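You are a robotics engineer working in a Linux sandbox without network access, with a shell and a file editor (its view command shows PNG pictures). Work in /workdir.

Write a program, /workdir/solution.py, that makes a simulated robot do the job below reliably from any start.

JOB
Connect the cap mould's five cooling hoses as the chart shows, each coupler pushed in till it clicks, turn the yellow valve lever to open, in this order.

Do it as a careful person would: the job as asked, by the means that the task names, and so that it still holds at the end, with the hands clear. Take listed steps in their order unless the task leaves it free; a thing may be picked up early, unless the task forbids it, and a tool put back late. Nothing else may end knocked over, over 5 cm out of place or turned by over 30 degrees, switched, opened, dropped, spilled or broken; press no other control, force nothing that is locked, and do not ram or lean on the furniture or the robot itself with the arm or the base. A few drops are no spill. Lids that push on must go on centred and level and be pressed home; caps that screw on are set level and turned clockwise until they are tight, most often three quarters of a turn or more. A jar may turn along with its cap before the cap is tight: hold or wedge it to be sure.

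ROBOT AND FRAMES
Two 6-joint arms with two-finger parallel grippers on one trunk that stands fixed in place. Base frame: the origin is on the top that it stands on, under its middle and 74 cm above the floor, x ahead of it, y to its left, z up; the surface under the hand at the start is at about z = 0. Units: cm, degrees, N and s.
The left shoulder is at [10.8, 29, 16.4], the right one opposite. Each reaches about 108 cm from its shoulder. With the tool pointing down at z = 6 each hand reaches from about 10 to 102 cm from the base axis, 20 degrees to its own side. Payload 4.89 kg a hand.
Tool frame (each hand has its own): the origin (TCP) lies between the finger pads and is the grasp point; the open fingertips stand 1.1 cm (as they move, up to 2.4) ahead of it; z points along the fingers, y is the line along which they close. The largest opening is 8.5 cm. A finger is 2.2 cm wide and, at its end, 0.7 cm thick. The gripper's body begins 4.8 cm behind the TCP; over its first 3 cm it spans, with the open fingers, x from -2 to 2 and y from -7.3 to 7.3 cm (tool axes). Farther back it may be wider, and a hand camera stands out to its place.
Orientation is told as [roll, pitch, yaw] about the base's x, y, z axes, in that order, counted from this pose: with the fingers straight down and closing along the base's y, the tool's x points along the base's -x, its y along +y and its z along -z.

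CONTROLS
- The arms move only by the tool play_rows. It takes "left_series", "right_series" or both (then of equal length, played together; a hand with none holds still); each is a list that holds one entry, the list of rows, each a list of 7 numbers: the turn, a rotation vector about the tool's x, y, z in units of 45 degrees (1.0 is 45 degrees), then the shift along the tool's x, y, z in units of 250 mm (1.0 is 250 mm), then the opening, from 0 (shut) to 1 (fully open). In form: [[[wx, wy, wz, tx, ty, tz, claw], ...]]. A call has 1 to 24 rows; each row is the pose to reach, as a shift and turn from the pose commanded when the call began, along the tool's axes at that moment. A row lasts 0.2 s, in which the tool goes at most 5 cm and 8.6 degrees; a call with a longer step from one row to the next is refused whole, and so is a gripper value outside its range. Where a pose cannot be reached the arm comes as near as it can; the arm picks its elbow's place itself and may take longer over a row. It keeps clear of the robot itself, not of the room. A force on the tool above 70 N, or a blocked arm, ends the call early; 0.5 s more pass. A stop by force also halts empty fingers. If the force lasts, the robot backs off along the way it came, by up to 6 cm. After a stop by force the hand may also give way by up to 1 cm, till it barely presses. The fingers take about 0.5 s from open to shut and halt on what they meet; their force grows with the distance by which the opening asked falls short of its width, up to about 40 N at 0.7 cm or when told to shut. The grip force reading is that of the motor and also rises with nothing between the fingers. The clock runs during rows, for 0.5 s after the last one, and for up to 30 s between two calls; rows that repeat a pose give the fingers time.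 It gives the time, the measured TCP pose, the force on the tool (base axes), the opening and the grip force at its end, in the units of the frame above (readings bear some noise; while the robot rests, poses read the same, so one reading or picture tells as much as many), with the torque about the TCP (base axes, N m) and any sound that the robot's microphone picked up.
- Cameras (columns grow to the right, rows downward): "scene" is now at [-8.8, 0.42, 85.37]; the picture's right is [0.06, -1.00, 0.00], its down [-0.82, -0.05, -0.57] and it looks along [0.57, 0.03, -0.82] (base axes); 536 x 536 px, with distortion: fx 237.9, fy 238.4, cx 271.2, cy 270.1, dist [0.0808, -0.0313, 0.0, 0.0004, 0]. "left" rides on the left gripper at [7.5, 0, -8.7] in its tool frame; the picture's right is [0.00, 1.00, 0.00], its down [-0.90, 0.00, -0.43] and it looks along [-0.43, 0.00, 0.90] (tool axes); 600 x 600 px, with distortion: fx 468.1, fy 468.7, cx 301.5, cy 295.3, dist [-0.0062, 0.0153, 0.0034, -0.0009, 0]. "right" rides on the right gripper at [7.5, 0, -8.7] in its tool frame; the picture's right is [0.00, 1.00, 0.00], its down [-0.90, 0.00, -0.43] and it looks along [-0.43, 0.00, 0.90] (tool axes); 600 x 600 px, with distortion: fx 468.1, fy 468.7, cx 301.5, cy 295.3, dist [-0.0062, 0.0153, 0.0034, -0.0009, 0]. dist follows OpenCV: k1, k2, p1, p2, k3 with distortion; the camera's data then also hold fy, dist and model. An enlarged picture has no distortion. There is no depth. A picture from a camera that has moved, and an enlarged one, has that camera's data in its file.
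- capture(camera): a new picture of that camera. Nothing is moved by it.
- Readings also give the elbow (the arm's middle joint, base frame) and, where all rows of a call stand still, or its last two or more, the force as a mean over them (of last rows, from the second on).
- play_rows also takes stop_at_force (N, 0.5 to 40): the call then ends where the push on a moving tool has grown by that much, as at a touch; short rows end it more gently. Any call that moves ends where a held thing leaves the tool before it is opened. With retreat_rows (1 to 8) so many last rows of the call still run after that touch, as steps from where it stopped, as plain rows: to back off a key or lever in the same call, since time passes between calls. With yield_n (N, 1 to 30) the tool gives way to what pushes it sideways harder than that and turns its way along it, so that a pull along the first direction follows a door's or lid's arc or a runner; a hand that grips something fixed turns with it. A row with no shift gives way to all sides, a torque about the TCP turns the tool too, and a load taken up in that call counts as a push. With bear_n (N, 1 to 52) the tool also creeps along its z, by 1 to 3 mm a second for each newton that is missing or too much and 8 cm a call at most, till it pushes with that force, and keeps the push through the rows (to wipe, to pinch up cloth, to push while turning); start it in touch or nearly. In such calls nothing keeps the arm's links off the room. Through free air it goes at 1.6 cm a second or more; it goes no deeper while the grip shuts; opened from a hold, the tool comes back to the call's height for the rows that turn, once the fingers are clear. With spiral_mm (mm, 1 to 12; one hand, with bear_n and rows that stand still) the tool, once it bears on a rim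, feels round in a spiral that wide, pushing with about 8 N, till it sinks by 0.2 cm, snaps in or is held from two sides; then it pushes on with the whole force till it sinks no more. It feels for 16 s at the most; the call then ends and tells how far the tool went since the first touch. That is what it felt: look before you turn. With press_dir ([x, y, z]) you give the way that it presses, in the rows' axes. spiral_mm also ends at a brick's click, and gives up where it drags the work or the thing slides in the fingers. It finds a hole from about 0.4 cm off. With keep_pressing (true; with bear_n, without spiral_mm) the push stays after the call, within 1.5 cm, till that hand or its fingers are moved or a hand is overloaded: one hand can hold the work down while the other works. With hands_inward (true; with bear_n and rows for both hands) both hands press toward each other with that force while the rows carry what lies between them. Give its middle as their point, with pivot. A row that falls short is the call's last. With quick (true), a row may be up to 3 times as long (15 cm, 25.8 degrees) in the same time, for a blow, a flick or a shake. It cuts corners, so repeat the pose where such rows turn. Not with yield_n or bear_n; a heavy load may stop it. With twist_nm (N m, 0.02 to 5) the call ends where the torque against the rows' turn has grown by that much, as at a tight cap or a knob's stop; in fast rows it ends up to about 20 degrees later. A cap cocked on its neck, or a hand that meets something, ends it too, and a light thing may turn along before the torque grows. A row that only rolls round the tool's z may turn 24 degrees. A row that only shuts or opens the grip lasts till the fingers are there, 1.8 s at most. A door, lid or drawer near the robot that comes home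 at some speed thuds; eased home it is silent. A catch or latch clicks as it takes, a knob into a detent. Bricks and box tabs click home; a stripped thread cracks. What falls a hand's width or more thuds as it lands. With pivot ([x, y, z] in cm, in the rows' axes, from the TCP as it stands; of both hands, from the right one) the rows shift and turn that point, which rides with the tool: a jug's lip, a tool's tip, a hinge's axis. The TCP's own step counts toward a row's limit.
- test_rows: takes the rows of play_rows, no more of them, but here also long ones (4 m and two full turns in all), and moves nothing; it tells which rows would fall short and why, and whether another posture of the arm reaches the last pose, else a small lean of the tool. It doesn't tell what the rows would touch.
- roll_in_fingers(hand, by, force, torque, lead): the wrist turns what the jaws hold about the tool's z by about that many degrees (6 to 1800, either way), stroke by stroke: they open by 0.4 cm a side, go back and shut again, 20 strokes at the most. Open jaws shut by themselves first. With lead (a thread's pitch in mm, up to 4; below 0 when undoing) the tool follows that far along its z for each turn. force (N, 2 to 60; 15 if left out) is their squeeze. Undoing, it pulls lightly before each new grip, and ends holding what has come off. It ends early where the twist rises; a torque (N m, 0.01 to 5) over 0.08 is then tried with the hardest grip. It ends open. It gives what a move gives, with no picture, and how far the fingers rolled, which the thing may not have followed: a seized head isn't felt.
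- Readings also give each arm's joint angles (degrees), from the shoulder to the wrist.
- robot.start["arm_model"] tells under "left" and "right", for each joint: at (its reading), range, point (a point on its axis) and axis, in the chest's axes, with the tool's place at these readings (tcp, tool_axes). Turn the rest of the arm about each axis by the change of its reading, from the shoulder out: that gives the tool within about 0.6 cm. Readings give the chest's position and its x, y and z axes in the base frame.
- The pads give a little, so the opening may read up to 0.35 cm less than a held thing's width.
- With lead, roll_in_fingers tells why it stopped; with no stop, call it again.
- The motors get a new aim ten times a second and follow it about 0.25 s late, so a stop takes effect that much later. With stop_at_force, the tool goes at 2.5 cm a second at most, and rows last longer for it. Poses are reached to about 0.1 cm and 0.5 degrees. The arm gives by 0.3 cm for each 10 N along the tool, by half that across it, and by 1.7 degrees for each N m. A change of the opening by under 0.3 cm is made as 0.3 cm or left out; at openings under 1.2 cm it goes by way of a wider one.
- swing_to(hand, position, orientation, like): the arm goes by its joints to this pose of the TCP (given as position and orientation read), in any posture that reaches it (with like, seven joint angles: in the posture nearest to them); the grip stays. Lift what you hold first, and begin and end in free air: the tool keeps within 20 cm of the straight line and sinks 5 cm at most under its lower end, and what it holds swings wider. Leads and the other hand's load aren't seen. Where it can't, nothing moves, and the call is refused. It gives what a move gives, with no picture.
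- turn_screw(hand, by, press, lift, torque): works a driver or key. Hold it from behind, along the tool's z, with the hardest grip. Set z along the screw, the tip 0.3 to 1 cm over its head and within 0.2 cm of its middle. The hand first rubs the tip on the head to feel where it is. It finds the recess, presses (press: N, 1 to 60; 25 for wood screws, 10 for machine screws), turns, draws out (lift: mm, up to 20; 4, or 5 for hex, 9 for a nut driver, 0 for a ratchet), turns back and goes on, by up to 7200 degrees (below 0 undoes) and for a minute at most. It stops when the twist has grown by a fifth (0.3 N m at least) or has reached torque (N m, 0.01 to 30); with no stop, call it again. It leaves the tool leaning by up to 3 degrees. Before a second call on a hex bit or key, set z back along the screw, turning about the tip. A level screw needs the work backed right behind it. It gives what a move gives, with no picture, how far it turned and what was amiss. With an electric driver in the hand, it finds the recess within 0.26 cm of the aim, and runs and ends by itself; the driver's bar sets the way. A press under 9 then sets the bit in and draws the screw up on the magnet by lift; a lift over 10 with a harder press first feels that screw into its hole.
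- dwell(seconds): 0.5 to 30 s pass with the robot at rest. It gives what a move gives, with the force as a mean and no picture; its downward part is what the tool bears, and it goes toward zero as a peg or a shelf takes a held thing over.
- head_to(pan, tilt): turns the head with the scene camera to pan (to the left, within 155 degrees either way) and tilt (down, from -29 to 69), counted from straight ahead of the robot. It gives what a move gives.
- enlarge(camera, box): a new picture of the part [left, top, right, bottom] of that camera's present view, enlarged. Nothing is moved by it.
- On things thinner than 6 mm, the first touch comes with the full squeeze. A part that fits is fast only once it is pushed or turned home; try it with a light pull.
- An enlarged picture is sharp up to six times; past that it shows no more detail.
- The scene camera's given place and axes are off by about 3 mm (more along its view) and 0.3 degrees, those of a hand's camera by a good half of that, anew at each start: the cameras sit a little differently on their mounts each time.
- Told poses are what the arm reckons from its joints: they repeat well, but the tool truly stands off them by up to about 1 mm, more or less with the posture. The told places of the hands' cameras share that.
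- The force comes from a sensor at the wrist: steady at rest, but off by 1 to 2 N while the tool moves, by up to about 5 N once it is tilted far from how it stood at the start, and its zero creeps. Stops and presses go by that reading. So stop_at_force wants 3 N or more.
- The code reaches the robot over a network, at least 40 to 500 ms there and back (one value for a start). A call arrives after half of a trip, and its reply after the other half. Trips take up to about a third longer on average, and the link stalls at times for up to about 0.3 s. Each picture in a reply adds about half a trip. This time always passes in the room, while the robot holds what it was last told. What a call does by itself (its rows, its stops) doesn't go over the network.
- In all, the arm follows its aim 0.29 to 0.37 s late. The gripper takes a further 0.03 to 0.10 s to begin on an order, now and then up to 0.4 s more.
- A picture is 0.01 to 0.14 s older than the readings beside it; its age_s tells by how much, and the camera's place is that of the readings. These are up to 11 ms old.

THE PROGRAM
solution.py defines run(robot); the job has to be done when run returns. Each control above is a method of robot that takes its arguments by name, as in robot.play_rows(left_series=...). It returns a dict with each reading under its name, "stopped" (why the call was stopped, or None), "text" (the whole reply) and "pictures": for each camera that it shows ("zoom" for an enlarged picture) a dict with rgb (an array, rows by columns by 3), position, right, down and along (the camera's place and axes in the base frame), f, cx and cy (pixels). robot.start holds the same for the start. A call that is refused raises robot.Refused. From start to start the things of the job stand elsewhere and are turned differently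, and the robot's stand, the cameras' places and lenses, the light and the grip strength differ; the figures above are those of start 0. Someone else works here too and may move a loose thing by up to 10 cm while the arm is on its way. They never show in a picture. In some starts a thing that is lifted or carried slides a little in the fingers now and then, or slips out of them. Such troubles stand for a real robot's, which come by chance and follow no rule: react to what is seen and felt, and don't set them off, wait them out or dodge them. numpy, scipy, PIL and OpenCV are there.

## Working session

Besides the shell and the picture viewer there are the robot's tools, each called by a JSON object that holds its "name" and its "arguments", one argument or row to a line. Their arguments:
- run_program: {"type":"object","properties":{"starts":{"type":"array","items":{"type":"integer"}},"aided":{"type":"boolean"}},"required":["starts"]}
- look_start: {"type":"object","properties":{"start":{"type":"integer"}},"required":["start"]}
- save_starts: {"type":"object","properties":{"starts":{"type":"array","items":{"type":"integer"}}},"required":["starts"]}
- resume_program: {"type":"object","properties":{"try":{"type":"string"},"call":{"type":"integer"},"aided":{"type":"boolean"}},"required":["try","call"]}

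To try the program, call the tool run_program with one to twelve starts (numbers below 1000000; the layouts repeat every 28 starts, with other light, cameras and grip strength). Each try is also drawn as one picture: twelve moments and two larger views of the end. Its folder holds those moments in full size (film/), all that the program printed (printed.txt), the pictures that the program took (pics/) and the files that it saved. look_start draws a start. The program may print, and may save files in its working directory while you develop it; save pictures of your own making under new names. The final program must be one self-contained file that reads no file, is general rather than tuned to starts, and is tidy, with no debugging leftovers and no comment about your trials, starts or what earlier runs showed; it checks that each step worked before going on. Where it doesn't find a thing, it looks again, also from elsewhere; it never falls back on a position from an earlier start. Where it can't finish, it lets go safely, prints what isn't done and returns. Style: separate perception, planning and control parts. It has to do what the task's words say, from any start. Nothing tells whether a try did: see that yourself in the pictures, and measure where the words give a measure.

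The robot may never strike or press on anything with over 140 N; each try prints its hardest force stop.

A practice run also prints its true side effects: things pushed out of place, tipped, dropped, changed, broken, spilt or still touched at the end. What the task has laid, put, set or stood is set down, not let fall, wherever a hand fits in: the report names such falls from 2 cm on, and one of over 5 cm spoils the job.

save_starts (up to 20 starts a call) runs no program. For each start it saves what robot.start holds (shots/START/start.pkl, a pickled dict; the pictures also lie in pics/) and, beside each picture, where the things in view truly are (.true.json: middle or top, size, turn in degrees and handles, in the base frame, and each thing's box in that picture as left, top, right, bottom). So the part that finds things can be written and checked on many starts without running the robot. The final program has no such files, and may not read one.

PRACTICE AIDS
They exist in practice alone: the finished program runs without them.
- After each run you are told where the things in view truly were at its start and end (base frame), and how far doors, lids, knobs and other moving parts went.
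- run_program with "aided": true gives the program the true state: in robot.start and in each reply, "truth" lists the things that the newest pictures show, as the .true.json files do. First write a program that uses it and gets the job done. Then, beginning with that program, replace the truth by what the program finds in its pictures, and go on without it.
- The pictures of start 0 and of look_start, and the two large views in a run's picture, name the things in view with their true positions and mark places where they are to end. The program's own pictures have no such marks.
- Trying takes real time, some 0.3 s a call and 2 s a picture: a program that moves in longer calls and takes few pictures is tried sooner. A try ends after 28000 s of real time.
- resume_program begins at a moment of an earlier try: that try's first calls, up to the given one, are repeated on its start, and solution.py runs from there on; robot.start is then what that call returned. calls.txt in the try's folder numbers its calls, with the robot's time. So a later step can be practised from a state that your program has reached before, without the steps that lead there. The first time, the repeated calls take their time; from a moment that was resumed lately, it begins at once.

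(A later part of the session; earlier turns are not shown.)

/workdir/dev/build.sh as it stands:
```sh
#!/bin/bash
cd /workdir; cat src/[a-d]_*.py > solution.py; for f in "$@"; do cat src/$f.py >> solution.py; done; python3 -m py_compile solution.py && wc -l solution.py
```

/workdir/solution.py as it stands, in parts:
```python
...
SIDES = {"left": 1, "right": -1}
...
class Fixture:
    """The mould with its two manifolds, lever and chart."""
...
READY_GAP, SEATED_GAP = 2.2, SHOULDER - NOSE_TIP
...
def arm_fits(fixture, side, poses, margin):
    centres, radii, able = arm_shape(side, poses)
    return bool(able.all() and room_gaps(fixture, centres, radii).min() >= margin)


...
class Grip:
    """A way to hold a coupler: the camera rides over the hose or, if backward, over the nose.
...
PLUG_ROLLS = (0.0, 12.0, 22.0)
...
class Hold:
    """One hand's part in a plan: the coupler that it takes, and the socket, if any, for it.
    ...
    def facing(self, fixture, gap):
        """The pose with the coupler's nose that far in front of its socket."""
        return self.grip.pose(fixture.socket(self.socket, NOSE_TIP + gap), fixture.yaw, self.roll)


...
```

```bash
cd /workdir && sed -n 335,448p src/c_planning.py
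```

```text
    chord_heading = heading_of(collars[0] - collars[1])
    slack = min(0.0, length(collars[0] - collars[1]) - arc_chord(arc, 180 - headings[0] + headings[1]))
    route = []
    for share, height in zip(np.linspace(0, 1, len(heights)), heights):
        now = headings + (fixture.yaw - headings) * share
        chord = (arc_chord(arc, 180 - now[0] + now[1]) + (1 - share) * slack
                 + share * (HAND_SPACING - arc_chord(arc, 180)))
        half = chord / 2 * direction(chord_heading + (fixture.yaw + 90 - chord_heading) * share)
        middle = (collars.mean(axis=0) * (1 - share) + goal * share) * [1, 1, 0] + height * UP
        route.append({hold.grip.side: hold.grip.pose(middle + sign * half - COLLAR_BACK * direction(heading),
                                                     heading, share * first.roll)
                      for hold, heading, sign in zip((left, right), now, (1, -1))})
    return route + [{side: shifted(pose, (WAIT_HEIGHT - heights[-1]) * UP) for side, pose in route[-1].items()}]


def tethered_end(fixture, socket, turn, height):
    """Where the free coupler is when a hose curves away from its socket by a turn."""
    collar = fixture.socket(socket, SHOULDER - COLLAR_BACK) * [1, 1, 0] + height * UP
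    back = fixture.yaw + 180
    chord = arc_chord(HOSE_LENGTH - 0.8, turn) * direction(back + turn / 2)
    return collar + chord - COLLAR_BACK * direction(back + turn)


def swing_route(hold, fixture, anchor):
    """Lifts the free coupler of a hose whose other one is seated, and curves it round to its socket."""
    way = np.sign(SOCKETS[anchor] - SOCKETS[hold.socket])
    turn = wrap(hold.coupler.heading - fixture.yaw - 180)
    if abs(hold.grip.unwind(hold.coupler.heading) - (fixture.yaw + turn - 180 * way)) > 1:
        return None
    error = (hold.coupler.centre - tethered_end(fixture, anchor, turn, 0)) * [1, 1, 0]
    goal = fixture.socket(hold.socket, NOSE_TIP + READY_GAP) - tethered_end(fixture, anchor, 180 * way, SOCKET_HEIGHT)
    route = []
    for share in np.linspace(0, 1, 6):
        now = turn + (180 * way - turn) * share
        centre = tethered_end(fixture, anchor, now, WAIT_HEIGHT) + (1 - share) ** 2 * error + share ** 3 * goal
        route.append({hold.grip.side: hold.grip.pose(centre, fixture.yaw + now - 180 * way, share * hold.roll)})
    return route


def unswing_route(hold, fixture, anchor, turn):
    """Takes the free coupler from over its socket back to the bench, where the hose curves by a turn."""
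    way = np.sign(SOCKETS[anchor] - SOCKETS[hold.socket])
    steps = [(now, WAIT_HEIGHT) for now in np.linspace(180, turn, 4)] + [(turn, BODY_RADIUS)]
    return [{hold.grip.side: hold.grip.pose(tethered_end(fixture, anchor, way * now, height),
                                            fixture.yaw + way * (now - 180))} for now, height in steps]


def hang_route(fixture, start, side):
    """Lifts what a hand holds till the hose hangs free, as straight up as the arm can; or None."""
    lifts = (shifted(start[side], 5 * UP), backed_off(start[side], HOVER))
    return first_fitting(fixture, start, ([{side: lift}, {side: at_height(via, HANG_HEIGHT + 2)}]
                                          for lift in lifts if route_fits(fixture, start, [{side: lift}])
                                          for via in detours(side, lift)))


def lay_route(grip, goal):
    """Lays a hanging hose down straight, with the coupler next to the hand at goal."""
    leading = GRIP_STATION - grip.station
    drop, shortening = HANG_DROP - leading, SPAN - HANG_BACK - 0.8 * leading
    route = []
    for height in (HANG_HEIGHT, *(drop * np.array([1.0, 0.75, 0.53, 0.3, 0.11, 0.0]))):
        share = min(1.0, height / drop)
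        back = shortening * share ** 1.6 + 2.5 * share ** 0.5
        route.append({grip.side: grip.pose(goal.at(-back) + height * UP, grip.unwind(goal.heading))})
    return route


def loop_of(fixture, link):
    """The hose as it will lie once a link is made."""
    colour, left, right = link
    radius = min((SOCKETS[left] - SOCKETS[right]) / 2, HOSE_LENGTH / np.pi)
    leg = HOSE_LENGTH / 2 - np.pi * radius / 2
    run = np.linspace(-HOSE_LENGTH / 2, HOSE_LENGTH / 2, 31)
    angle = np.clip(run / radius, -np.pi / 2, np.pi / 2)
    out = SHOULDER - COLLAR_BACK + leg + radius * np.cos(angle) - np.abs(run - radius * angle)
    line = np.c_[-out, (SOCKETS[left] + SOCKETS[right]) / 2 - radius * np.sin(angle), np.full(31, 2.5)]
    return Hose(colour, fixture.world(line), [seated_coupler(fixture, name, colour) for name in (left, right)])


def seated_coupler(fixture, socket, colour):
    return Coupler(fixture.socket(socket, SHOULDER), fixture.yaw, colour, socket)


class Clutter:
    """The hoses that fingers have to stay clear of."""

    def __init__(self, hoses):
        outlines = [outline_of(hose) for hose in hoses] + [(np.full((1, 3), 500.0), np.zeros(1))]
        self.points = np.vstack([points for points, _ in outlines])
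        self.radii = np.concatenate([radii for _, radii in outlines])
        self.plan = cKDTree(self.points[:, :2])

    def gap(self, pose):
        near = self.plan.query_ball_point(pose[:2], 10.0)
        if not near:
            return 10.0
        hand = pose[:3] + HAND @ rotation(pose).T
        return float(np.min(cKDTree(hand).query(self.points[near])[0] - self.radii[near]))

    def distance(self, points):
        return self.plan.query(points[..., :2])[0]


# ---- choosing an action --------------------------------------------------------------

class Planner:
    """Proposes actions for the bench as last surveyed, the best first."""

    def __init__(self, fixture, links, hoses, history):
        self.fixture, self.hoses, self.history = fixture, hoses, history
        used = {end.socket for hose in hoses for end in hose.plugged()}
        self.links = links
        self.loops = [hose for hose in hoses if hose.plugged()]
        self.open_links = sorted((link for link in links if not used & set(link[1:])),
```

```bash
cd /workdir && grep -n "find_socket" runs/020_start9/log.txt | head -3; awk '/find_socket B/{c++} c==1' runs/020_start9/log.txt | cut -c1-260 | head -60
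```

```text
45:find_socket B [0.   0.05 0.  ]
93:find_socket B [0.   0.01 0.  ]
100:find_socket 1 [0.   0.08 0.  ]
find_socket B [0.   0.05 0.  ]
t79.6 n3  l [36.95 24.35  5.68 -0.12 10.1  -0.1 ] F[-0.8 -0.1 -0.4] T[-0.11 -0.09  0.07] op1.78 ["left joints allow a turn about the tool's z of: [180.0, -160.0]"]
t80.8 n2  l [37.62 24.25  5.75 -0.12 10.1  -0.1 ] F[-1.  -0.1  0.1] T[-0.09 -0.08  0.03] op1.78 ["left joints allow a turn about the tool's z of: [180.0, -160.0]"]
t82.2 n3  l [37.72 24.2   5.67 -0.23  9.9  -0.2 ] F[-2.9 -1.  -1. ] T[-0.11  0.07  0.04] op1.78 ["left joints allow a turn about the tool's z of: [180.0, -160.0]"]
t83.6 n3  l [37.83 24.19  5.68 -0.22  9.8  -0.1 ] F[-3.7 -0.7 -1.4] T[-0.05  0.02  0.07] op1.78 ["left joints allow a turn about the tool's z of: [180.0, -160.0]"]
t84.9 n3  l [37.93 24.21  5.68 -0.22  9.7  -0.1 ] F[-6.8 -0.4 -0.3] T[-0.06  0.01  0.08] op1.78 ["left joints allow a turn about the tool's z of: [180.0, -160.0]"]
t86.3 n3  l [38.02 24.21  5.68 -0.12  9.6  -0.1 ] F[-8.5 -0.3  0. ] T[-0.06  0.03  0.09] op1.78 ["left joints allow a turn about the tool's z of: [180.0, -160.0]"]
t87.7 n3  l [38.27 24.2   5.69 -0.12  9.7  -0.1 ] F[-5.7 -0.3 -1.2] T[-0.05  0.04  0.09] op1.78 ["left joints allow a turn about the tool's z of: [180.0, -160.0]"]
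t89.0 n3  l [38.3  24.2   5.7  -0.12  9.6  -0.1 ] F[-10.3  -0.4  -0.6] T[-0.01  0.04  0.1 ] op1.78 ["left joints allow a turn about the tool's z of: [180.0, -160.0]"]
t90.4 n3  l [38.38 24.19  5.69 -0.12  9.4  -0.1 ] F[-15.2   0.1   0.6] T[-0.03  0.15  0.11] op1.78 ["left joints allow a turn about the tool's z of: [180.0, -160.0]"]
t91.8 n3  l [38.41 24.19  5.69 -0.12  9.4  -0.1 ] F[-18.1   0.2   3.6] T[0.   0.11 0.11] op1.78 ["left joints allow a turn about the tool's z of: [180.0, -160.0]"]
t93.1 n3  l [38.51 24.19  5.72 -0.22  9.2  -0.1 ] F[-22.9   0.3   4.7] T[-0.01  0.2   0.11] op1.78 ["left joints allow a turn about the tool's z of: [180.0, -160.0]"]
t94.5 n3  l [38.53 24.19  5.71 -0.22  9.1  -0.1 ] F[-24.5   0.2   5. ] T[0.02 0.26 0.11] op1.78 ["left joints allow a turn about the tool's z of: [180.0, -160.0]"]
t96.0 n3  l [38.63 24.2   5.65 -0.2   8.7   0.  ] F[-27.8   0.5   5.2] T[0.   0.34 0.11] op1.78 ["left joints allow a turn about the tool's z of: [180.0, -160.0]"]
t97.4 n3  l [38.76 24.19  5.64 -0.2   8.6   0.  ] F[-29.1   0.1   4.5] T[0.03 0.37 0.08] op1.78 ["left joints allow a turn about the tool's z of: [180.0, -160.0]"]
t98.8 n3  l [38.88 24.19  5.61 -0.2   8.6   0.  ] F[-28.9   0.2   4.6] T[0.   0.38 0.09] op1.78 ["left joints allow a turn about the tool's z of: [180.0, -160.0]"]
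t100.2 n3  l [38.99 24.2   5.59 -0.2   8.6   0.  ] F[-28.9   0.2   4.1] T[0.   0.36 0.07] op1.78 ["left joints allow a turn about the tool's z of: [180.0, -160.0]"]
t101.5 n3  l [39.21 24.19  5.59 -0.2   8.5   0.  ] F[-29.1   0.3   1.5] T[0.03 0.38 0.1 ] op1.78 ["left joints allow a turn about the tool's z of: [180.0, -160.0]"]
t102.9 n3  l [39.29 24.19  5.56 -0.2   8.5   0.  ] F[-29.4   0.6   1.2] T[0.  0.4 0.1] op1.78 ["left joints allow a turn about the tool's z of: [180.0, -160.0]"]
t104.3 n3  l [39.55 24.19  5.57 -0.2   8.6   0.  ] F[-28.2   0.9   0.5] T[-0.07  0.35  0.08] op1.78 ["left joints allow a turn about the tool's z of: [180.0, -160.0]"]
t105.7 n3  l [39.6  24.19  5.57 -0.2   8.4   0.  ] F[-31.3   0.6   2.1] T[-0.03  0.43  0.08] op1.78 ["left joints allow a turn about the tool's z of: [180.0, -160.0]"]
t107.0 n3  l [39.62 24.19  5.57 -0.2   8.2   0.  ] F[-35.2   0.9   3. ] T[-0.05  0.51  0.08] op1.78 ["left joints allow a turn about the tool's z of: [180.0, -160.0]"]
t108.8 n5  l [39.52 24.21  5.54 -0.22 10.5  -0.1 ] F[-5.6  0.3 -3.5] T[-0.14  0.47  0.04] op1.78 ["left joints allow a turn about the tool's z of: [180.0, -160.0]"]
t112.0 n12 {'stop_at_force': 25} l [35.65 24.22  5.54 -0.22 11.6  -0.1 ] F[ 0.1  0.  -0.5] T[-0.08  0.02  0.06] op1.78 ["left joints allow a turn about the tool's z of: [180.0, -160.0]"]
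t117.6 n24  l [12.81 16.48  5.57 96.8  10.2   0.  ] F[-0.6  1.7 -0.1] T[-0.01 -0.03  0.  ] op1.78 r [ 16.78 -15.87   5.69 -81.92  10.1   -0.1 ] F[-0.8 -1.9 -0.7] T[-0.03 -0.15  0.05] op1.78 ["left joints allow a turn about the tool's z of: [320.0, -20.0]", "ri
t120.1 n8 {'stop_at_force': 9.0} l [12.75 16.4   2.78 96.8  10.2   0.  ] F[-0.8  2.2 -0.1] T[ 0.01 -0.04  0.04] op1.78 r [ 16.85 -15.95   2.74 -81.92  10.    -0.1 ] F[ 0.2 -2.6 -0.2] T[ 0.05  0.01 -0.01] op1.78 ["left joints allow a turn about the tool's z of:
t121.2 n1  l [12.75 16.4   2.78 96.8  10.2   0.  ] F[-0.7  0.1  0.1] T[-0.03 -0.09  0.  ] op3.03 r [ 16.85 -15.95   2.73 -81.92  10.    -0.1 ] F[-0.2 -0.5 -0.9] T[ 0.03 -0.02  0.02] op2.96 ["left joints allow a turn about the tool's z of: [320.0, -20.0]", "rig
t126.2 n21  l [45.09 34.96 49.89 -0.2  -0.2  -0.1 ] F[-0.7 -0.4 -0.4] T[ 0.02 -0.08 -0.01] op3.03 ["left joints allow a turn about the tool's z of: [160.0, -180.0]"]
t130.8 n19  r [ 44.97 -34.84  50.     0.1    0.2    0.  ] F[-0.7 -0.9 -0.6] T[ 0.12 -0.1  -0.01] op2.96 ["right joints allow a turn about the tool's z of: [180.0, -160.0]"]
SURVEY Fixture(x=np.float64(41.15945582565052), y=np.float64(0.3549081174773967), yaw=np.float64(-0.2217900806315982)) 
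   blue ['(34.9,8.1,-100)', '(42.3,42.3,72)'] below [] 
   blue ['(13.0,16.7,101)', '(17.2,-18.1,-86)'] below [] 
   red ['(34.7,-5.3,90)', '(34.5,-40.2,-90)'] below [] 
   red ['(45.8,-46.8,-60)', '(35.9,-13.7,94)'] below [] 
   black ['(19.3,19.5,98)', '(23.6,-15.1,-83)'] below []
can_follow True
PLAN connect blue [(Grip(side='left', tilt=10.0, backward=False, station=-0.95), 'B', 0.0), (Grip(side='right', tilt=10.0, backward=False, station=-0.95), '1', -0.0)] {'left': array([35.4 , 24.13, 10.23, -0.22, 10.  ,  0.  ]), 'right': array([35.32,  4.88, 10.
t141.5 n24  l [30.29 25.22 37.77 47.41  4.9   0.1 ] F[0.2 0.4 0. ] T[-0.09  0.05 -0.01] op3.03 r [ 16.91 -15.68   9.65 -85.94  10.1   -0.2 ] F[ 0.6 -1.1 -0.5] T[0.12 0.1  0.  ] op2.96 ["left joints allow a turn about the tool's z of: [230.0, -110.0]", "right j
t144.9 n13  l [ 13.48  14.26   9.49 101.7   10.2    0.  ] F[-0.1  0.1  0.3] T[-0.04  0.01  0.02] op3.03 r [ 16.92 -15.68   9.64 -85.94  10.1   -0.2 ] F[ 0.4 -1.1 -0.4] T[0.13 0.07 0.  ] op2.96 ["left joints allow a turn about the tool's z of: [320.0, -20.0]", 
hover [-0.08 -0.05  0.  ] -2.1 dip 0 blue 0.85
hover [-0.07 -0.03  0.  ] 0.0 dip 0 blue 0.84
t147.4 n2  l [13.25 14.65  7.04 99.5  10.2   0.  ] F[-0.1 -0.2  0.3] T[-0.02  0.01  0.03] op3.03 r [ 17.   -16.09   7.03 -85.94  10.1   -0.2 ] F[-0.7  0.2  0. ] T[-0.04 -0.1   0.03] op2.96 ["left joints allow a turn about the tool's z of: [320.0, -20.0]", "rig
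t150.2 n10 {'stop_at_force': 9.0} l [13.18 15.38  2.65 98.92  9.7   0.1 ] F[-0.3 -0.2 -0.1] T[ 0.01 -0.04  0.  ] op3.03 r [ 17.08 -16.78   2.62 -85.94  10.1   -0.2 ] F[-0.9  0.  -1.3] T[-0.04 -0.12  0.04] op2.96 ["left joints allow a turn about the tool's z of
t151.4 n1  l [13.18 15.37  2.66 98.92  9.7   0.1 ] F[-0.2 -0.4  0.3] T[ 0.02 -0.05 -0.01] op1.78 r [ 17.07 -16.77   2.62 -85.93  10.1    0.39] F[-1.   0.5 -0.7] T[-0.07 -0.11  0.03] op1.78 ["left joints allow a turn about the tool's z of: [320.0, -20.0]", "rig
offset -0.09
offset -0.06
t156.9 n21  l [35.29 24.15 10.29  0.   10.1   0.  ] F[-1.2 -0.4 -0.5] T[-0.02 -0.15  0.06] op1.78 r [35.34  4.9  10.25 -0.17  9.7   0.2 ] F[-0.4 -0.3 -0.6] T[ 0.07 -0.07 -0.04] op1.78 ["left joints allow a turn about the tool's z of: [180.0, -160.0]", "right j
t158.4 n4  l [35.41 24.1   5.71 -0.3  10.    0.  ] F[-0.2 -0.3 -0.1] T[-0.06  0.01  0.08] op1.78 ["left joints allow a turn about the tool's z of: [180.0, -160.0]"]
```

```bash
cd /workdir && awk '/find_socket D/{c++} c>=1' runs/020_start42/log.txt | cut -c1-260 | head -70
```

```text
find_socket D [ 0.   -0.04  0.  ]
t370.1 n3  r [ 31.89 -22.82   5.65   0.12   9.9    0.1 ] F[-0.1 -0.4 -1. ] T[ 0.07 -0.03 -0.02] op1.79 ["right joints allow a turn about the tool's z of: [160.0, -180.0]"]
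t372.6 n24 {'stop_at_force': 14} r [ 32.58 -22.73   5.68   0.12   9.8    0.1 ] F[-1.3 -0.8 -0.6] T[ 0.1  -0.01 -0.02] op1.79 ["right joints allow a turn about the tool's z of: [160.0, -180.0]", "stopped in row 10 (right hand): the force on the tool changed by 
t382.3 n3 {'bear_n': 10, 'spiral_mm': 6, 'press_dir': [-0.9854078779584584, -0.0005011739190486269, 0.17020888015057045]} r [ 33.15 -22.73   6.09   0.25   7.4   -1.19] F[-0.9 -0.2 -0.5] T[ 0.03 -0.03 -0.04] op1.79 ["right joints allow a turn about the tool's z
t383.5 n2 {'stop_at_force': 20} r [ 33.02 -22.75   5.97   0.07   9.9   -0.2 ] F[-2.  -0.4 -5. ] T[ 0.08  0.18 -0.03] op1.79 ["right joints allow a turn about the tool's z of: [160.0, -180.0]"]
t385.4 n19 {'stop_at_force': 14} r [ 33.26 -22.74   5.95  -0.05   9.9   -0.3 ] F[-1.4 -0.9 -4.5] T[0.16 0.05 0.01] op1.79 ["right joints allow a turn about the tool's z of: [160.0, -180.0]", "stopped in row 6 (right hand): the force on the tool changed by as m
t387.7 n17 {'stop_at_force': 30} r [ 33.29 -22.75   5.95   0.08   9.8   -0.1 ] F[-1.2 -0.2 -4.8] T[ 0.07  0.09 -0.04] op1.76 ["right joints allow a turn about the tool's z of: [160.0, -180.0]", "stopped in row 9 (right hand): the force on the tool changed by a
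t390.7 n17 {'stop_at_force': 40} r [ 33.64 -22.75   5.83  -0.06   8.5    0.3 ] F[-0.3 -1.4 -2.4] T[ 0.07 -0.09 -0.03] op1.76 ["right joints allow a turn about the tool's z of: [160.0, -180.0]", "stopped in row 12 (right hand): the force on the tool changed by 
t393.5 n10 {'stop_at_force': 25} r [ 30.2  -22.75   5.95  -0.06   8.3    0.3 ] F[ 0.5 -0.7 -0.4] T[ 0.12  0.05 -0.03] op1.76 ["right joints allow a turn about the tool's z of: [160.0, -190.0]"]
t399.1 n24  l [26.44  3.9   5.92 85.    2.6   0.  ] F[-0.4  0.9  0.3] T[ 0.1  -0.06  0.  ] op1.76 r [ 25.43 -28.43   5.78 -86.74  10.1   -0.2 ] F[ 0.6 -2.4 -0.5] T[0.12 0.05 0.02] op1.79 ["left joints allow a turn about the tool's z of: [300.0, -40.0]", "right
t401.4 n8 {'stop_at_force': 9.0} l [26.51  3.84  2.93 85.    2.3   0.1 ] F[-0.2  1.3  0.9] T[ 0.06 -0.04 -0.01] op1.76 r [ 25.58 -28.45   2.75 -86.76  10.1    0.2 ] F[ 0.3 -2.3  0. ] T[0.16 0.02 0.02] op1.79 ["left joints allow a turn about the tool's z of: [3
t402.6 n1  l [26.5   3.83  2.92 85.    2.3   0.1 ] F[-0.3 -0.4  0.7] T[ 0.06 -0.02  0.  ] op2.96 r [ 25.55 -28.33   2.75 -86.76  10.1    0.2 ] F[ 0.7 -0.8  0.3] T[0.11 0.06 0.01] op2.96 ["left joints allow a turn about the tool's z of: [300.0, -40.0]", "right 
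t407.4 n20  r [ 44.97 -35.15  50.     0.    -0.     0.2 ] F[ 0.4 -0.5 -0.2] T[ 0.06  0.02 -0.01] op2.96 ["right joints allow a turn about the tool's z of: [180.0, -160.0]"]
t412.1 n20  l [44.8  35.02 50.    0.3  -0.2  -0.2 ] F[-0.4 -0.5 -0.1] T[ 0.08 -0.06  0.  ] op2.96 ["left joints allow a turn about the tool's z of: [160.0, -180.0]"]
SURVEY Fixture(x=np.float64(36.02981470202094), y=np.float64(5.5208968949416635), yaw=np.float64(0.08830577266458524)) 
   blue ['A', '2'] below ['blue'] 
   blue ['B', '1'] below ['blue'] 
   red ['C', '6'] below ['red'] 
   red ['(25.4,-29.4,-89)', '(26.6,5.0,86)'] below ['red'] 
   black ['(17.0,-4.9,-71)', '(6.0,28.0,111)'] below []
can_follow True
PLAN lay red [(Grip(side='left', tilt=10.0, backward=False, station=-0.95), None, 0.0)] {'left': array([26.  ,  3.64,  2.63, 90.  , 10.  ,  0.  ])}
t419.5 n18  l [26.54  2.74  9.32 85.76 10.2  -0.2 ] F[-0.2 -0.3  0.7] T[ 0.03 -0.04  0.01] op2.96 ["left joints allow a turn about the tool's z of: [310.0, -40.0]"]
hover [-0.28 -0.06  0.12] -2.1 dip 7.5 red 0.77
t421.5 n3  l [26.29  3.66  7.46 83.8   2.5   0.  ] F[-0.4 -0.7  0.2] T[ 0.11 -0.06 -0.01] op2.96 ["left joints allow a turn about the tool's z of: [300.0, -40.0]"]
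t424.5 n11 {'stop_at_force': 9.0} l [26.18  3.94  2.89 83.8   2.5   0.  ] F[-0.5 -0.3  0.8] T[ 0.05 -0.06  0.  ] op2.96 ["left joints allow a turn about the tool's z of: [300.0, -40.0]"]
t425.7 n1  l [26.18  3.94  2.91 83.8   2.5   0.  ] F[-0.3 -0.2  1. ] T[ 0.04 -0.05  0.  ] op1.79 ["left joints allow a turn about the tool's z of: [300.0, -40.0]"]
t431.2 n24  l [ 26.09 -12.65  25.72  90.3   10.3    0.  ] F[-0.5 -0.5 -0.1] T[ 0.13 -0.09  0.  ] op1.79 ["left joints allow a turn about the tool's z of: [320.0, -20.0]"]
t434.2 n11  l [26.03  2.33  5.55 90.28  9.9  -0.1 ] F[-0.8 -0.4  0.7] T[ 0.02 -0.12 -0.01] op1.79 ["left joints allow a turn about the tool's z of: [310.0, -30.0]"]
t436.5 n8 {'stop_at_force': 9.0} l [26.04  3.59  2.63 89.9  10.1   0.  ] F[-0.7 -0.3  2.3] T[-0.05 -0.17 -0.03] op1.79 ["left joints allow a turn about the tool's z of: [310.0, -30.0]"]
t437.7 n1  l [26.04  3.59  2.63 89.9  10.1   0.  ] F[-0.9  0.2  1.1] T[-0.03 -0.14 -0.01] op3.04 ["left joints allow a turn about the tool's z of: [310.0, -30.0]"]
t442.5 n20  l [44.96 35.04 49.99  0.   -0.    0.1 ] F[-0.6 -0.3  0.2] T[ 0.05 -0.09 -0.02] op3.04 ["left joints allow a turn about the tool's z of: [160.0, -180.0]"]
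SURVEY Fixture(x=np.float64(36.02981470202094), y=np.float64(5.5208968949416635), yaw=np.float64(0.08830577266458524)) 
   blue ['A', '2'] below ['blue'] 
   blue ['B', '1'] below ['blue'] 
   red ['C', '6'] below ['red'] 
   red ['(25.5,-29.7,-94)', '(26.2,4.7,90)'] below ['red'] 
   black ['(17.0,-4.9,-72)', '(6.0,28.0,110)'] below []
can_follow True
PLAN connect red [(Grip(side='right', tilt=10.0, backward=False, station=-0.95), 'D', -0.0), (Grip(side='left', tilt=10.0, backward=False, station=-0.95), '5', 0.0)] {'left': array([30.19, -3.49, 10.23,  0.09, 10.  ,  0.  ]), 'right': array([ 30.22, -22.74,  1
t450.0 n24  l [36.31 19.88 38.04 41.61  4.7   0.1 ] F[ 0.1 -0.3  0.7] T[0.05 0.02 0.  ] op3.04 r [ 25.53 -27.3    9.59 -93.2   10.     0.  ] F[ 0.8 -0.6  0.2] T[0.07 0.07 0.  ] op2.96 ["left joints allow a turn about the tool's z of: [230.0, -110.0]", "right j
t453.2 n12  l [26.27  2.18  9.56 90.2  10.1   0.  ] F[-0.9 -0.8  0.9] T[ 0.09 -0.13 -0.02] op3.04 r [ 25.53 -27.3    9.59 -93.2   10.     0.  ] F[ 0.5 -0.6  0.1] T[0.08 0.04 0.02] op2.96 ["left joints allow a turn about the tool's z of: [310.0, -30.0]", "right
hover [-0.12 -0.21  0.12] 3.7 dip 7.5 red 0.79
hover [-0.26 -0.08  0.16] -1.9 dip 10 red 0.76
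t455.7 n3  l [25.98  3.75  7.52 88.3  -0.2  -0.1 ] F[-0.3 -0.8  0.2] T[ 0.14 -0.05  0.  ] op3.04 r [ 25.37 -27.82   7.16 -90.12  10.    -0.1 ] F[ 0.6 -0.7  0.6] T[0.12 0.08 0.02] op2.96 ["left joints allow a turn about the tool's z of: [300.0, -40.0]", "right 
t458.7 n11 {'stop_at_force': 9.0} l [25.9   3.74  2.92 88.3  -0.1  -0.1 ] F[0.2 0.  0.7] T[0.02 0.04 0.02] op3.04 r [ 25.31 -28.69   2.69 -89.62  10.    -0.1 ] F[ 0.8 -0.9  0.3] T[0.12 0.08 0.02] op2.96 ["left joints allow a turn about the tool's z of: [300.0,
t459.9 n1  l [25.91  3.74  2.93 88.3  -0.1  -0.1 ] F[ 0.  -0.3  0.8] T[0.04 0.02 0.01] op1.79 r [ 25.34 -28.71   2.76 -89.72  10.    -0.1 ] F[ 0.3 -0.9 -0.1] T[0.11 0.   0.04] op1.76 ["left joints allow a turn about the tool's z of: [300.0, -40.0]", "right joi
offset -0.03
offset 0.07
t465.3 n21  l [30.18 -3.53 10.21  0.07  9.7  -0.2 ] F[ 0.7 -0.1 -0.2] T[0.02 0.12 0.03] op1.79 r [ 30.15 -22.65  10.2   -0.04  10.1   -0.2 ] F[-0.5 -1.  -0.8] T[ 0.13 -0.1  -0.01] op1.79 ["left joints allow a turn about the tool's z of: [220.0, -120.0]", "righ
t466.9 n4  r [ 30.17 -22.73   5.81   0.37  10.1    0.39] F[-0.1 -0.4 -0.2] T[ 0.07 -0.03 -0.01] op1.79 ["right joints allow a turn about the tool's z of: [160.0, -190.0]"]
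find_socket D [ 0.   -0.09  0.  ]
t468.5 n3  r [ 31.91 -22.81   5.67   0.26  10.1   -0.2 ] F[-0.3 -0.4 -0.4] T[ 0.07 -0.03 -0.02] op1.79 ["right joints allow a turn about the tool's z of: [160.0, -180.0]"]
t470.9 n24 {'stop_at_force': 14} r [ 32.57 -22.8    5.68   0.17   9.9   -0.2 ] F[-2.1  0.3 -0.4] T[ 0.02 -0.08 -0.04] op1.79 ["right joints allow a turn about the tool's z of: [160.0, -180.0]", "stopped in row 9 (right hand): the force on the tool changed by a
t482.3 n3 {'bear_n': 10, 'spiral_mm': 6, 'press_dir': [-0.9851074543071652, -0.0013492754942932698, 0.1719345309241182]} r [ 33.02 -22.75   6.05  -1.41   9.01   2.47] F[-2.2 -1.1  0. ] T[-0.01 -0.03 -0.06] op1.76 ["right joints allow a turn about the tool's z 
t483.4 n2 {'stop_at_force': 20} r [ 32.95 -22.77   6.02  -0.08   9.8    0.1 ] F[-4.  -3.5 -2.2] T[-0.01  0.08 -0.11] op1.76 ["right joints allow a turn about the tool's z of: [160.0, -180.0]"]
t485.2 n19 {'stop_at_force': 14} r [ 33.19 -22.74   5.97   0.08   9.9   -0.1 ] F[ 2.  -0.6 -1.9] T[ 0.15 -0.16  0.03] op1.79 ["right joints allow a turn about the tool's z of: [160.0, -180.0]", "stopped in row 6 (right hand): the force on the tool changed by a
t487.6 n18 {'stop_at_force': 30} r [ 33.29 -22.75   5.92   0.35   9.5   -0.3 ] F[ 0.1 -0.6 -1.7] T[ 0.1  -0.05  0.  ] op1.79 ["right joints allow a turn about the tool's z of: [160.0, -180.0]", "stopped in row 9 (right hand): the force on the tool changed by a
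t491.8 n17 {'stop_at_force': 40} r [ 34.47 -22.74   5.6    0.01   8.4    0.1 ] F[-35.9  -5.5  -2.6] T[-0.01  0.42 -0.08] op1.76 ["right joints allow a turn about the tool's z of: [160.0, -180.0]", 'heard: snap']
t493.8 n1  r [ 34.47 -22.74   5.59   0.01   8.4    0.1 ] F[-0.7 -0.8 -0.1] T[ 0.07 -0.11  0.03] op3.04 ["right joints allow a turn about the tool's z of: [160.0, -180.0]"]
t497.2 n13  r [ 44.38 -35.11  50.72   0.12   2.3    0.4 ] F[-0.4 -0.4 -0.6] T[ 0.03 -0.07  0.03] op3.04 ["right joints allow a turn about the tool's z of: [180.0, -160.0]"]
t498.8 n4  l [30.23 -3.47  5.71  0.18  9.7  -0.1 ] F[ 0.9 -0.6  0. ] T[0.06 0.12 0.08] op1.79 ["left joints allow a turn about the tool's z of: [220.0, -120.0]"]
find_socket 5 [0.   0.13 0.  ]
t500.3 n3  l [31.76 -3.46  5.77 -0.22 10.2  -0.1 ] F[ 0.5 -0.3 -0.6] T[0.01 0.06 0.05] op1.79 ["left joints allow a turn about the tool's z of: [220.0, -120.0]"]
t503.9 n24 {'stop_at_force': 14} l [33.22 -3.45  5.68  0.25  9.6   0.3 ] F[-0.3 -1.1 -3.1] T[0.1  0.26 0.06] op1.79 ["left joints allow a turn about the tool's z of: [220.0, -120.0]", "stopped in row 15 (left hand): the force on the tool changed by as much as 
t507.0 n17 {'stop_at_force': 30} l [33.71 -3.44  5.67 -0.18  9.3   0.1 ] F[-0.2 -0.5 -3.5] T[0.07 0.32 0.06] op1.79 ["left joints allow a turn about the tool's z of: [220.0, -120.0]", 'heard: snap', "stopped in row 12 (left hand): the force on the tool changed
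t508.1 n1  l [33.69 -3.43  5.85 -0.08 10.4   0.1 ] F[ 0.4 -0.2  0.4] T[0.06 0.08 0.  ] op3.04 ["left joints allow a turn about the tool's z of: [220.0, -120.0]"]
t512.3 n17  l [44.86 35.13 49.89 -0.1  -0.   -0.3 ] F[-0.3 -0.3  0.1] T[ 0.05 -0.05 -0.02] op3.04 ["left joints allow a turn about the tool's z of: [160.0, -180.0]"]
SURVEY Fixture(x=np.float64(36.02981470202094), y=np.float64(5.5208968949416635), yaw=np.float64(0.08830577266458524)) 
   blue ['A', '2'] below ['blue'] 
```

```bash
cd /workdir && grep -l "setback" runs/01[0-7]_*/printed.txt runs/020_*/printed.txt | while read f; do echo "$f: $(grep setback $f | tr '\n' ';')"; done; ls runs/020_start42; cat dev/ed.py; cat src/y_faults.py
```

```text
runs/012_start17/printed.txt:   setback: stopped in row 13 (right hand): the arm was blocked; the commanded pose is now the measured one;  setback while setting down: stopped in row 2 (right hand): the arm was blocked (forearm on something outside); the commanded pose is now the measured one;  setback while setting down: stopped in row 2 (right hand): the arm was blocked (forearm on something outside); the commanded pose is now the measured one;  setback while setting down: stopped in row 2 (right hand): the arm was blocked (forearm on something outside); the commanded pose is now the measured one;  setback: stopped in row 2 (right hand): the arm was blocked; the commanded pose is now the measured one;  setback while setting down: stopped in row 2 (right hand): the arm was blocked (forearm on something outside); the commanded pose is now the measured one;  setback while setting down: stopped in row 2 (right hand): the arm was blocked (forearm on something outside); the commanded pose is now the measured one;  setback while setting down: stopped in row 2 (right hand):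 the arm was blocked (forearm on something outside); the commanded pose is now the measured one;  setback: stopped in row 2 (right hand): the arm was blocked (forearm on something outside); the commanded pose is now the measured one;  setback while setting down: stopped in row 2 (right hand): the arm was blocked (forearm on something outside); the commanded pose is now the measured one;  setback while setting down: stopped in row 2 (right hand): the arm was blocked (forearm on something outside); the commanded pose is now the measured one;  setback while setting down: stopped in row 2 (right hand): the arm was blocked (forearm on something outside); the commanded pose is now the measured one;  setback: stopped in row 2 (right hand): the arm was blocked (forearm on something outside); the commanded pose is now the measured one;  setback while setting down: stopped in row 2 (right hand): the arm was blocked (forearm on something outside); the commanded pose is now the measured one;  setback while setting down: stopped in row 3 (right hand): the arm was blocked (forearm on something outside); the commanded pose is now the measured one;  setback while setting down: stopped in row 2 (right hand): the arm was blocked (forearm on something outside); the commanded pose is now the measured one;  setback: stopped in row 2 (right hand): the arm was blocked (forearm on something outside); the commanded pose is now the measured one;  setback while setting down: stopped in row 3 (right hand): the arm was blocked (forearm on something outside); the commanded pose is now the measured one;  setback while setting down: stopped in row 2 (right hand): the arm was blocked (forearm on something outside); the commanded pose is now the measured one;  setback while setting down: stopped in row 2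 (right hand): the arm was blocked (forearm on something outside); the commanded pose is now the measured one;  setback: stopped in row 2 (right hand): the arm was blocked (forearm on something outside); the commanded pose is now the measured one;  setback while setting down: stopped in row 3 (right hand): the arm was blocked (forearm on something outside); the commanded pose is now the measured one;  setback while setting down: stopped in row 2 (right hand): the arm was blocked (forearm on something outside); the commanded pose is now the measured one;  setback while setting down: stopped in row 2 (right hand): the arm was blocked (forearm on something outside); the commanded pose is now the measured one;  setback: stopped in row 3 (right hand): the arm was blocked (forearm on something outside); the commanded pose is now the measured one;  setback while setting down: stopped in row 3 (right hand): the arm was blocked (forearm on something outside); the commanded pose is now the measured one;  setback while setting down: stopped in row 2 (right hand): the arm was blocked (forearm on something outside); the commanded pose is now the measured one;  setback while setting down: stopped in row 3 (right hand): the arm was blocked (forearm on something outside); the commanded pose is now the measured one;  setback: stopped in row 2 (right hand): the arm was blocked (forearm on something outside); the commanded pose is now the measured one;  setback while setting down: stopped in row 3 (right hand): the arm was blocked (forearm on something outside); the commanded pose is now the measured one;  setback while setting down: stopped in row 3 (right hand): the arm was blocked (forearm on something outside); the commanded pose is now the measured one;  setback while setting down: stopped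 in row 3 (right hand): the arm was blocked (forearm on something outside); the commanded pose is now the measured one;  setback: stopped in row 2 (right hand): the arm was blocked (forearm on something outside); the commanded pose is now the measured one;  setback while setting down: stopped in row 3 (right hand): the arm was blocked (forearm on something outside); the commanded pose is now the measured one;  setback while setting down: stopped in row 3 (right hand): the arm was blocked (forearm on something outside); the commanded pose is now the measured one;  setback while setting down: stopped in row 2 (right hand): the arm was blocked (forearm on something outside); the commanded pose is now the measured one;  setback: stopped in row 2 (right hand): the arm was blocked (forearm on something outside); the commanded pose is now the measured one;  setback while setting down: stopped in row 3 (right hand): the arm was blocked (forearm on something outside); the commanded pose is now the measured one;  setback while setting down: stopped in row 3 (right hand): the arm was blocked (forearm on something outside); the commanded pose is now the measured one;  setback: stopped in row 4 (right hand): the arm was blocked; the commanded pose is now the measured one;  setback while setting down: stopped in row 3 (right hand): the arm was blocked (forearm on something outside); the commanded pose is now the measured one;  setback while setting down: stopped in row 4 (right hand): the arm was blocked (forearm on something outside); the commanded pose is now the measured one;  setback while setting down: stopped in row 4 (right hand): the arm was blocked (forearm on something outside); the commanded pose is now the measured one;  setback: stopped in row 13 (right hand): the arm was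 blocked; the commanded pose is now the measured one;  setback while setting down: stopped in row 3 (right hand): the arm was blocked (forearm on something outside); the commanded pose is now the measured one;  setback while setting down: stopped in row 3 (right hand): the arm was blocked (forearm on something outside); the commanded pose is now the measured one;  setback while setting down: stopped in row 3 (right hand): the arm was blocked (forearm on something outside); the commanded pose is now the measured one;  setback: stopped in row 2 (right hand): the arm was blocked; the commanded pose is now the measured one;  setback while setting down: stopped in row 3 (right hand): the arm was blocked (forearm on something outside); the commanded pose is now the measured one;  setback while setting down: stopped in row 3 (right hand): the arm was blocked (forearm on something outside); the commanded pose is now the measured one;  setback while setting down: stopped in row 3 (right hand): the arm was blocked (forearm on something outside); the commanded pose is now the measured one;  setback: stopped in row 13 (right hand): the arm was blocked; the commanded pose is now the measured one;  setback while setting down: stopped in row 3 (right hand): the arm was blocked (forearm on something outside); the commanded pose is now the measured one;  setback while setting down: stopped in row 3 (right hand): the arm was blocked (forearm on something outside); the commanded pose is now the measured one;  setback while setting down: stopped in row 3 (right hand): the arm was blocked (forearm on something outside); the commanded pose is now the measured one;  setback: stopped in row 2 (right hand): the arm was blocked (forearm on something outside); the commanded pose is now the measured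 one;  setback while setting down: stopped in row 3 (right hand): the arm was blocked (forearm on something outside); the commanded pose is now the measured one;  setback while setting down: stopped in row 3 (right hand): the arm was blocked (forearm on something outside); the commanded pose is now the measured one;  setback while setting down: stopped in row 4 (right hand): the arm was blocked (forearm on something outside); the commanded pose is now the measured one;  setback: stopped in row 13 (right hand): the arm was blocked; the commanded pose is now the measured one;  setback while setting down: stopped in row 3 (right hand): the arm was blocked (forearm on something outside); the commanded pose is now the measured one;  setback while setting down: stopped in row 3 (right hand): the arm was blocked (forearm on something outside); the commanded pose is now the measured one;  setback while setting down: stopped in row 3 (right hand): the arm was blocked (forearm on something outside); the commanded pose is now the measured one;  setback: stopped in row 3 (right hand): the arm was blocked (forearm on something outside); the commanded pose is now the measured one;  setback while setting down: stopped in row 3 (right hand): the arm was blocked (forearm on something outside); the commanded pose is now the measured one;  setback while setting down: stopped in row 3 (right hand): the arm was blocked (forearm on something outside); the commanded pose is now the measured one;  setback while setting down: stopped in row 3 (right hand): the arm was blocked (forearm on something outside); the commanded pose is now the measured one;  setback: stopped in row 3 (right hand): the arm was blocked (forearm on something outside); the commanded pose is now the measured one;
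runs/014_start14/printed.txt:   setback: the left hand didn't get its coupler;  setback while setting down: the left hand fell short;  setback: the left hand didn't get its coupler;
runs/014_start30/printed.txt:   setback: the right hand fell short;  setback while setting down: the right hand fell short;
runs/014_start36/printed.txt:   setback: the right hand doesn't find its coupler where it lay;  setback: the right hand doesn't find its coupler where it lay;  setback: the right hand fell short;  setback while setting down: the right hand fell short;  setback: the left hand doesn't find its coupler where it lay;  setback: the left hand doesn't find its coupler where it lay;
runs/014_start39/printed.txt:   setback: the left hand fell short;  setback while setting down: the left hand fell short;
runs/014_start46/printed.txt:   setback: the left hand fell short;  setback while setting down: the left hand fell short;
runs/014_start54/printed.txt:   setback: the left hand fell short;  setback while setting down: the left hand fell short;
runs/014_start6/printed.txt:   setback: the right hand fell short;  setback: the left hand doesn't find its coupler where it lay;  setback: the left hand doesn't find its coupler where it lay;
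runs/015_start14/printed.txt:   setback: no click at socket 5;
runs/016_start0/printed.txt:   setback: the left hand lost its hold;  setback: the left hand lost its hold;  setback: the left hand lost its hold;  setback: the right hand lost its hold;  setback: the left hand fell short;  setback: the right hand lost its hold;
runs/016_start45/printed.txt:   setback: the right hand lost its hold;  setback: the left hand lost its hold;  setback: the left hand lost its hold;  setback: the right hand lost its hold;  setback: the right hand lost its hold;
runs/016_start6/printed.txt:   setback: the left hand lost its hold;  setback: the left hand lost its hold;  setback while setting down: the right hand lost its hold;  setback: the left hand lost its hold;  setback: the right hand lost its hold;
runs/017_start27/printed.txt:   setback: no click at socket A;  setback: no click at socket A;
runs/017_start5/printed.txt:   setback: no click at socket 1;
runs/020_start20/printed.txt:   setback: a hand fell short of its route;  setback: a hand fell short of its route;
runs/020_start42/printed.txt:   setback: no click at socket D;
runs/020_start9/printed.txt:   setback: no click at socket B;
calls.txt
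film
film.png
log.txt
pics
printed.txt
solution.py
def sub(path, old, new):
    s=open(path).read(); assert s.count(old)==1, (path, s.count(old), old[:70]); open(path,'w').write(s.replace(old,new))
def cut(path, first, last, new=''):
    """replace from the start of `first` up to (not including) `last`"""
    s=open(path).read(); a=s.index(first); b=s.index(last,a) if last else len(s); open(path,'w').write(s[:a]+new+s[b:])
A,P,C,D,Z=['/workdir/src/'+n for n in ('a_head.py','b_perception.py','c_planning.py','d_control.py','z_debug.py')]


# ------------------------------------------------------------------ development only: injected faults, chosen by the start's fixture
_state = {"connect": 0, "lay": 0, "plug": 0, "hide": True}
def _drop(job, side):
    jaws = job.arms.jaws[side]
    job.arms.set_jaws([side], 3.5); job.arms.set_jaws([side], jaws)
def _loosen(job, side, gap=1.86):
    job.arms.set_jaws([side], gap); job.arms.set_jaws([side], 0.0)
_old_plug, _old_carry, _old_survey = Job.plug, Job.carry, Job.survey
def _plug(self, hold):
    _state["plug"] += 1
    n = _state["plug"]
    if n == 2: print("FAULT drop second"); _drop(self, hold.grip.side)
    if n == 5: print("FAULT drop first"); _drop(self, hold.grip.side)
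    if n == 8: print("FAULT drop both"); [_drop(self, s) for s in list(self.held)]
    if n == 11: print("FAULT loosen"); _loosen(self, hold.grip.side)
    return _old_plug(self, hold)
Job.plug = _plug
_old_lay = Job.lay
def _lay(self, side, route):
    _state["lay"] += 1
    if _state["lay"] == 4 and len(route) > 6:
        print("FAULT drop in lay"); self.carry(route[:4], step=3.0); _drop(self, side); route = route[4:]
    return _old_lay(self, side, route)
Job.lay = _lay
def _survey(self):
    hoses = _old_survey(self)
    if _state["hide"] and len(self.seated) == 8 and any(h.colour == "black" and not h.plugged() for h in hoses):
        _state["hide"] = _state["hide"] + 1 if _state["hide"] < 2 else False
        print("FAULT hide black"); return [h for h in hoses if h.colour != "black"]
    return hoses
Job.survey = _survey
```

```bash
cd /workdir && cp -r src bak/src_020 && dev/build.sh && cat > /tmp/t.py <<'E'
import sys; sys.path.insert(0,'/workdir')
from solution import *
for fx in (Fixture(36.03,5.52,0.09),Fixture(36,0,0),Fixture(36,-5,0),Fixture(41,0,0),Fixture(41,-5,0),Fixture(46,0,0)):
  print(fx)
  for side,names in (("left","AB356"),("right","124CD")):
    for n in names:
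        row=[]
        for tilt in (6,10,15,20,25):
            ok=[r for r in PLUG_ROLLS if arm_fits(fx,side,[Hold(Grip(side,tilt),None,n,SIDES[side]*r).facing(fx,g) for g in (READY_GAP+0.7,SEATED_GAP)],0.25)]
            row.append(f"{tilt}:{ok[0] if ok else None}")
        print("  ",side,n,*row)
E
python3 /tmp/t.py; grep -h SURVEY runs/01[4-7]*/log.txt runs/020*/log.txt | sed -E 's/.*x=np.float64\(([-0-9.]{4}).*y=np.float64\(([-0-9.]{4}).*yaw=np.float64\(([-0-9.]{4}).*/\1 \2 \3/' | sort -u | tr '\n' ';'
```

```text
1754 solution.py
Fixture(x=36.03, y=5.52, yaw=0.09)
   left A 6:12.0 10:22.0 15:None 20:None 25:None
   left B 6:0.0 10:12.0 15:22.0 20:None 25:None
   left 3 6:0.0 10:0.0 15:0.0 20:0.0 25:0.0
   left 5 6:0.0 10:0.0 15:0.0 20:0.0 25:0.0
   left 6 6:0.0 10:0.0 15:0.0 20:0.0 25:0.0
   right 1 6:0.0 10:0.0 15:0.0 20:0.0 25:0.0
   right 2 6:0.0 10:0.0 15:0.0 20:0.0 25:0.0
   right 4 6:0.0 10:0.0 15:0.0 20:0.0 25:0.0
   right C 6:0.0 10:0.0 15:0.0 20:0.0 25:0.0
   right D 6:0.0 10:0.0 15:0.0 20:12.0 25:12.0
Fixture(x=36, y=0, yaw=0)
   left A 6:0.0 10:12.0 15:22.0 20:22.0 25:None
   left B 6:0.0 10:0.0 15:12.0 20:12.0 25:22.0
   left 3 6:0.0 10:0.0 15:0.0 20:0.0 25:0.0
   left 5 6:0.0 10:0.0 15:0.0 20:0.0 25:0.0
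   left 6 6:0.0 10:0.0 15:0.0 20:0.0 25:0.0
   right 1 6:0.0 10:0.0 15:0.0 20:0.0 25:0.0
   right 2 6:0.0 10:0.0 15:0.0 20:0.0 25:0.0
   right 4 6:0.0 10:0.0 15:0.0 20:0.0 25:0.0
   right C 6:0.0 10:0.0 15:12.0 20:12.0 25:22.0
   right D 6:0.0 10:12.0 15:22.0 20:22.0 25:None
Fixture(x=36, y=-5, yaw=0)
   left A 6:0.0 10:0.0 15:12.0 20:12.0 25:12.0
   left B 6:0.0 10:0.0 15:0.0 20:0.0 25:12.0
   left 3 6:0.0 10:0.0 15:0.0 20:0.0 25:0.0
   left 5 6:0.0 10:0.0 15:0.0 20:0.0 25:0.0
   left 6 6:0.0 10:0.0 15:0.0 20:0.0 25:0.0
   right 1 6:0.0 10:0.0 15:0.0 20:0.0 25:0.0
   right 2 6:0.0 10:0.0 15:0.0 20:0.0 25:0.0
   right 4 6:0.0 10:0.0 15:0.0 20:0.0 25:0.0
   right C 6:0.0 10:12.0 15:22.0 20:22.0 25:None
   right D 6:12.0 10:22.0 15:None 20:None 25:None
Fixture(x=41, y=0, yaw=0)
   left A 6:0.0 10:0.0 15:0.0 20:12.0 25:22.0
   left B 6:0.0 10:0.0 15:0.0 20:0.0 25:12.0
   left 3 6:0.0 10:0.0 15:0.0 20:0.0 25:0.0
   left 5 6:0.0 10:0.0 15:0.0 20:0.0 25:0.0
   left 6 6:0.0 10:0.0 15:0.0 20:0.0 25:0.0
   right 1 6:0.0 10:0.0 15:0.0 20:0.0 25:0.0
   right 2 6:0.0 10:0.0 15:0.0 20:0.0 25:0.0
   right 4 6:0.0 10:0.0 15:0.0 20:0.0 25:0.0
   right C 6:0.0 10:0.0 15:0.0 20:0.0 25:12.0
   right D 6:0.0 10:0.0 15:0.0 20:12.0 25:22.0
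Fixture(x=41, y=-5, yaw=0)
   left A 6:0.0 10:0.0 15:0.0 20:0.0 25:12.0
   left B 6:0.0 10:0.0 15:0.0 20:0.0 25:0.0
   left 3 6:0.0 10:0.0 15:0.0 20:0.0 25:0.0
   left 5 6:0.0 10:0.0 15:0.0 20:0.0 25:0.0
   left 6 6:0.0 10:0.0 15:0.0 20:0.0 25:0.0
   right 1 6:0.0 10:0.0 15:0.0 20:0.0 25:0.0
   right 2 6:0.0 10:0.0 15:0.0 20:0.0 25:0.0
   right 4 6:0.0 10:0.0 15:0.0 20:0.0 25:0.0
   right C 6:0.0 10:0.0 15:0.0 20:12.0 25:22.0
   right D 6:0.0 10:0.0 15:12.0 20:None 25:None
Fixture(x=46, y=0, yaw=0)
   left A 6:0.0 10:0.0 15:0.0 20:0.0 25:12.0
   left B 6:0.0 10:0.0 15:0.0 20:0.0 25:0.0
   left 3 6:0.0 10:0.0 15:0.0 20:0.0 25:0.0
   left 5 6:0.0 10:0.0 15:0.0 20:0.0 25:0.0
   left 6 6:0.0 10:0.0 15:0.0 20:0.0 25:0.0
   right 1 6:0.0 10:0.0 15:0.0 20:0.0 25:0.0
   right 2 6:0.0 10:0.0 15:0.0 20:0.0 25:0.0
   right 4 6:0.0 10:0.0 15:0.0 20:0.0 25:0.0
   right C 6:0.0 10:0.0 15:0.0 20:0.0 25:0.0
   right D 6:0.0 10:0.0 15:0.0 20:0.0 25:12.0
35.8 0.44 0.26;35.9 -4.5 -0.1;36.0 5.52 0.08;36.1 5.50 0.07;40.8 -9.5 0.07;40.8 5.55 -0.1;40.9 -4.4 -0.0;40.9 -4.4 -0.2;40.9 -4.6 0.08;40.9 -4.6 0.21;40.9 0.48 -0.2;40.9 0.49 0.19;40.9 5.40 0.41;40.9 5.52 -0.0;41.0 -4.4 -0.0;41.0 -4.6 -0.0;41.0 -4.6 0.24;41.0 -4.6 0.36;41.0 0.64 0.32;41.1 -4.6 -0.1;41.1 0.35 -0.2;41.1 0.51 0.04;45.7 -9.4 0.12;45.7 5.52 0.05;45.8 -9.4 0.24;45.9 -9.3 0.15;45.9 -9.4 0.26;46.0 -4.5 -0.0;46.0 -9.4 0.34;46.0 -9.5 0.21;46.0 -9.7 -0.0;46.1 -4.5 -0.5;46.1 0.54 -0.2;46.1 5.56 -0.1;
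```

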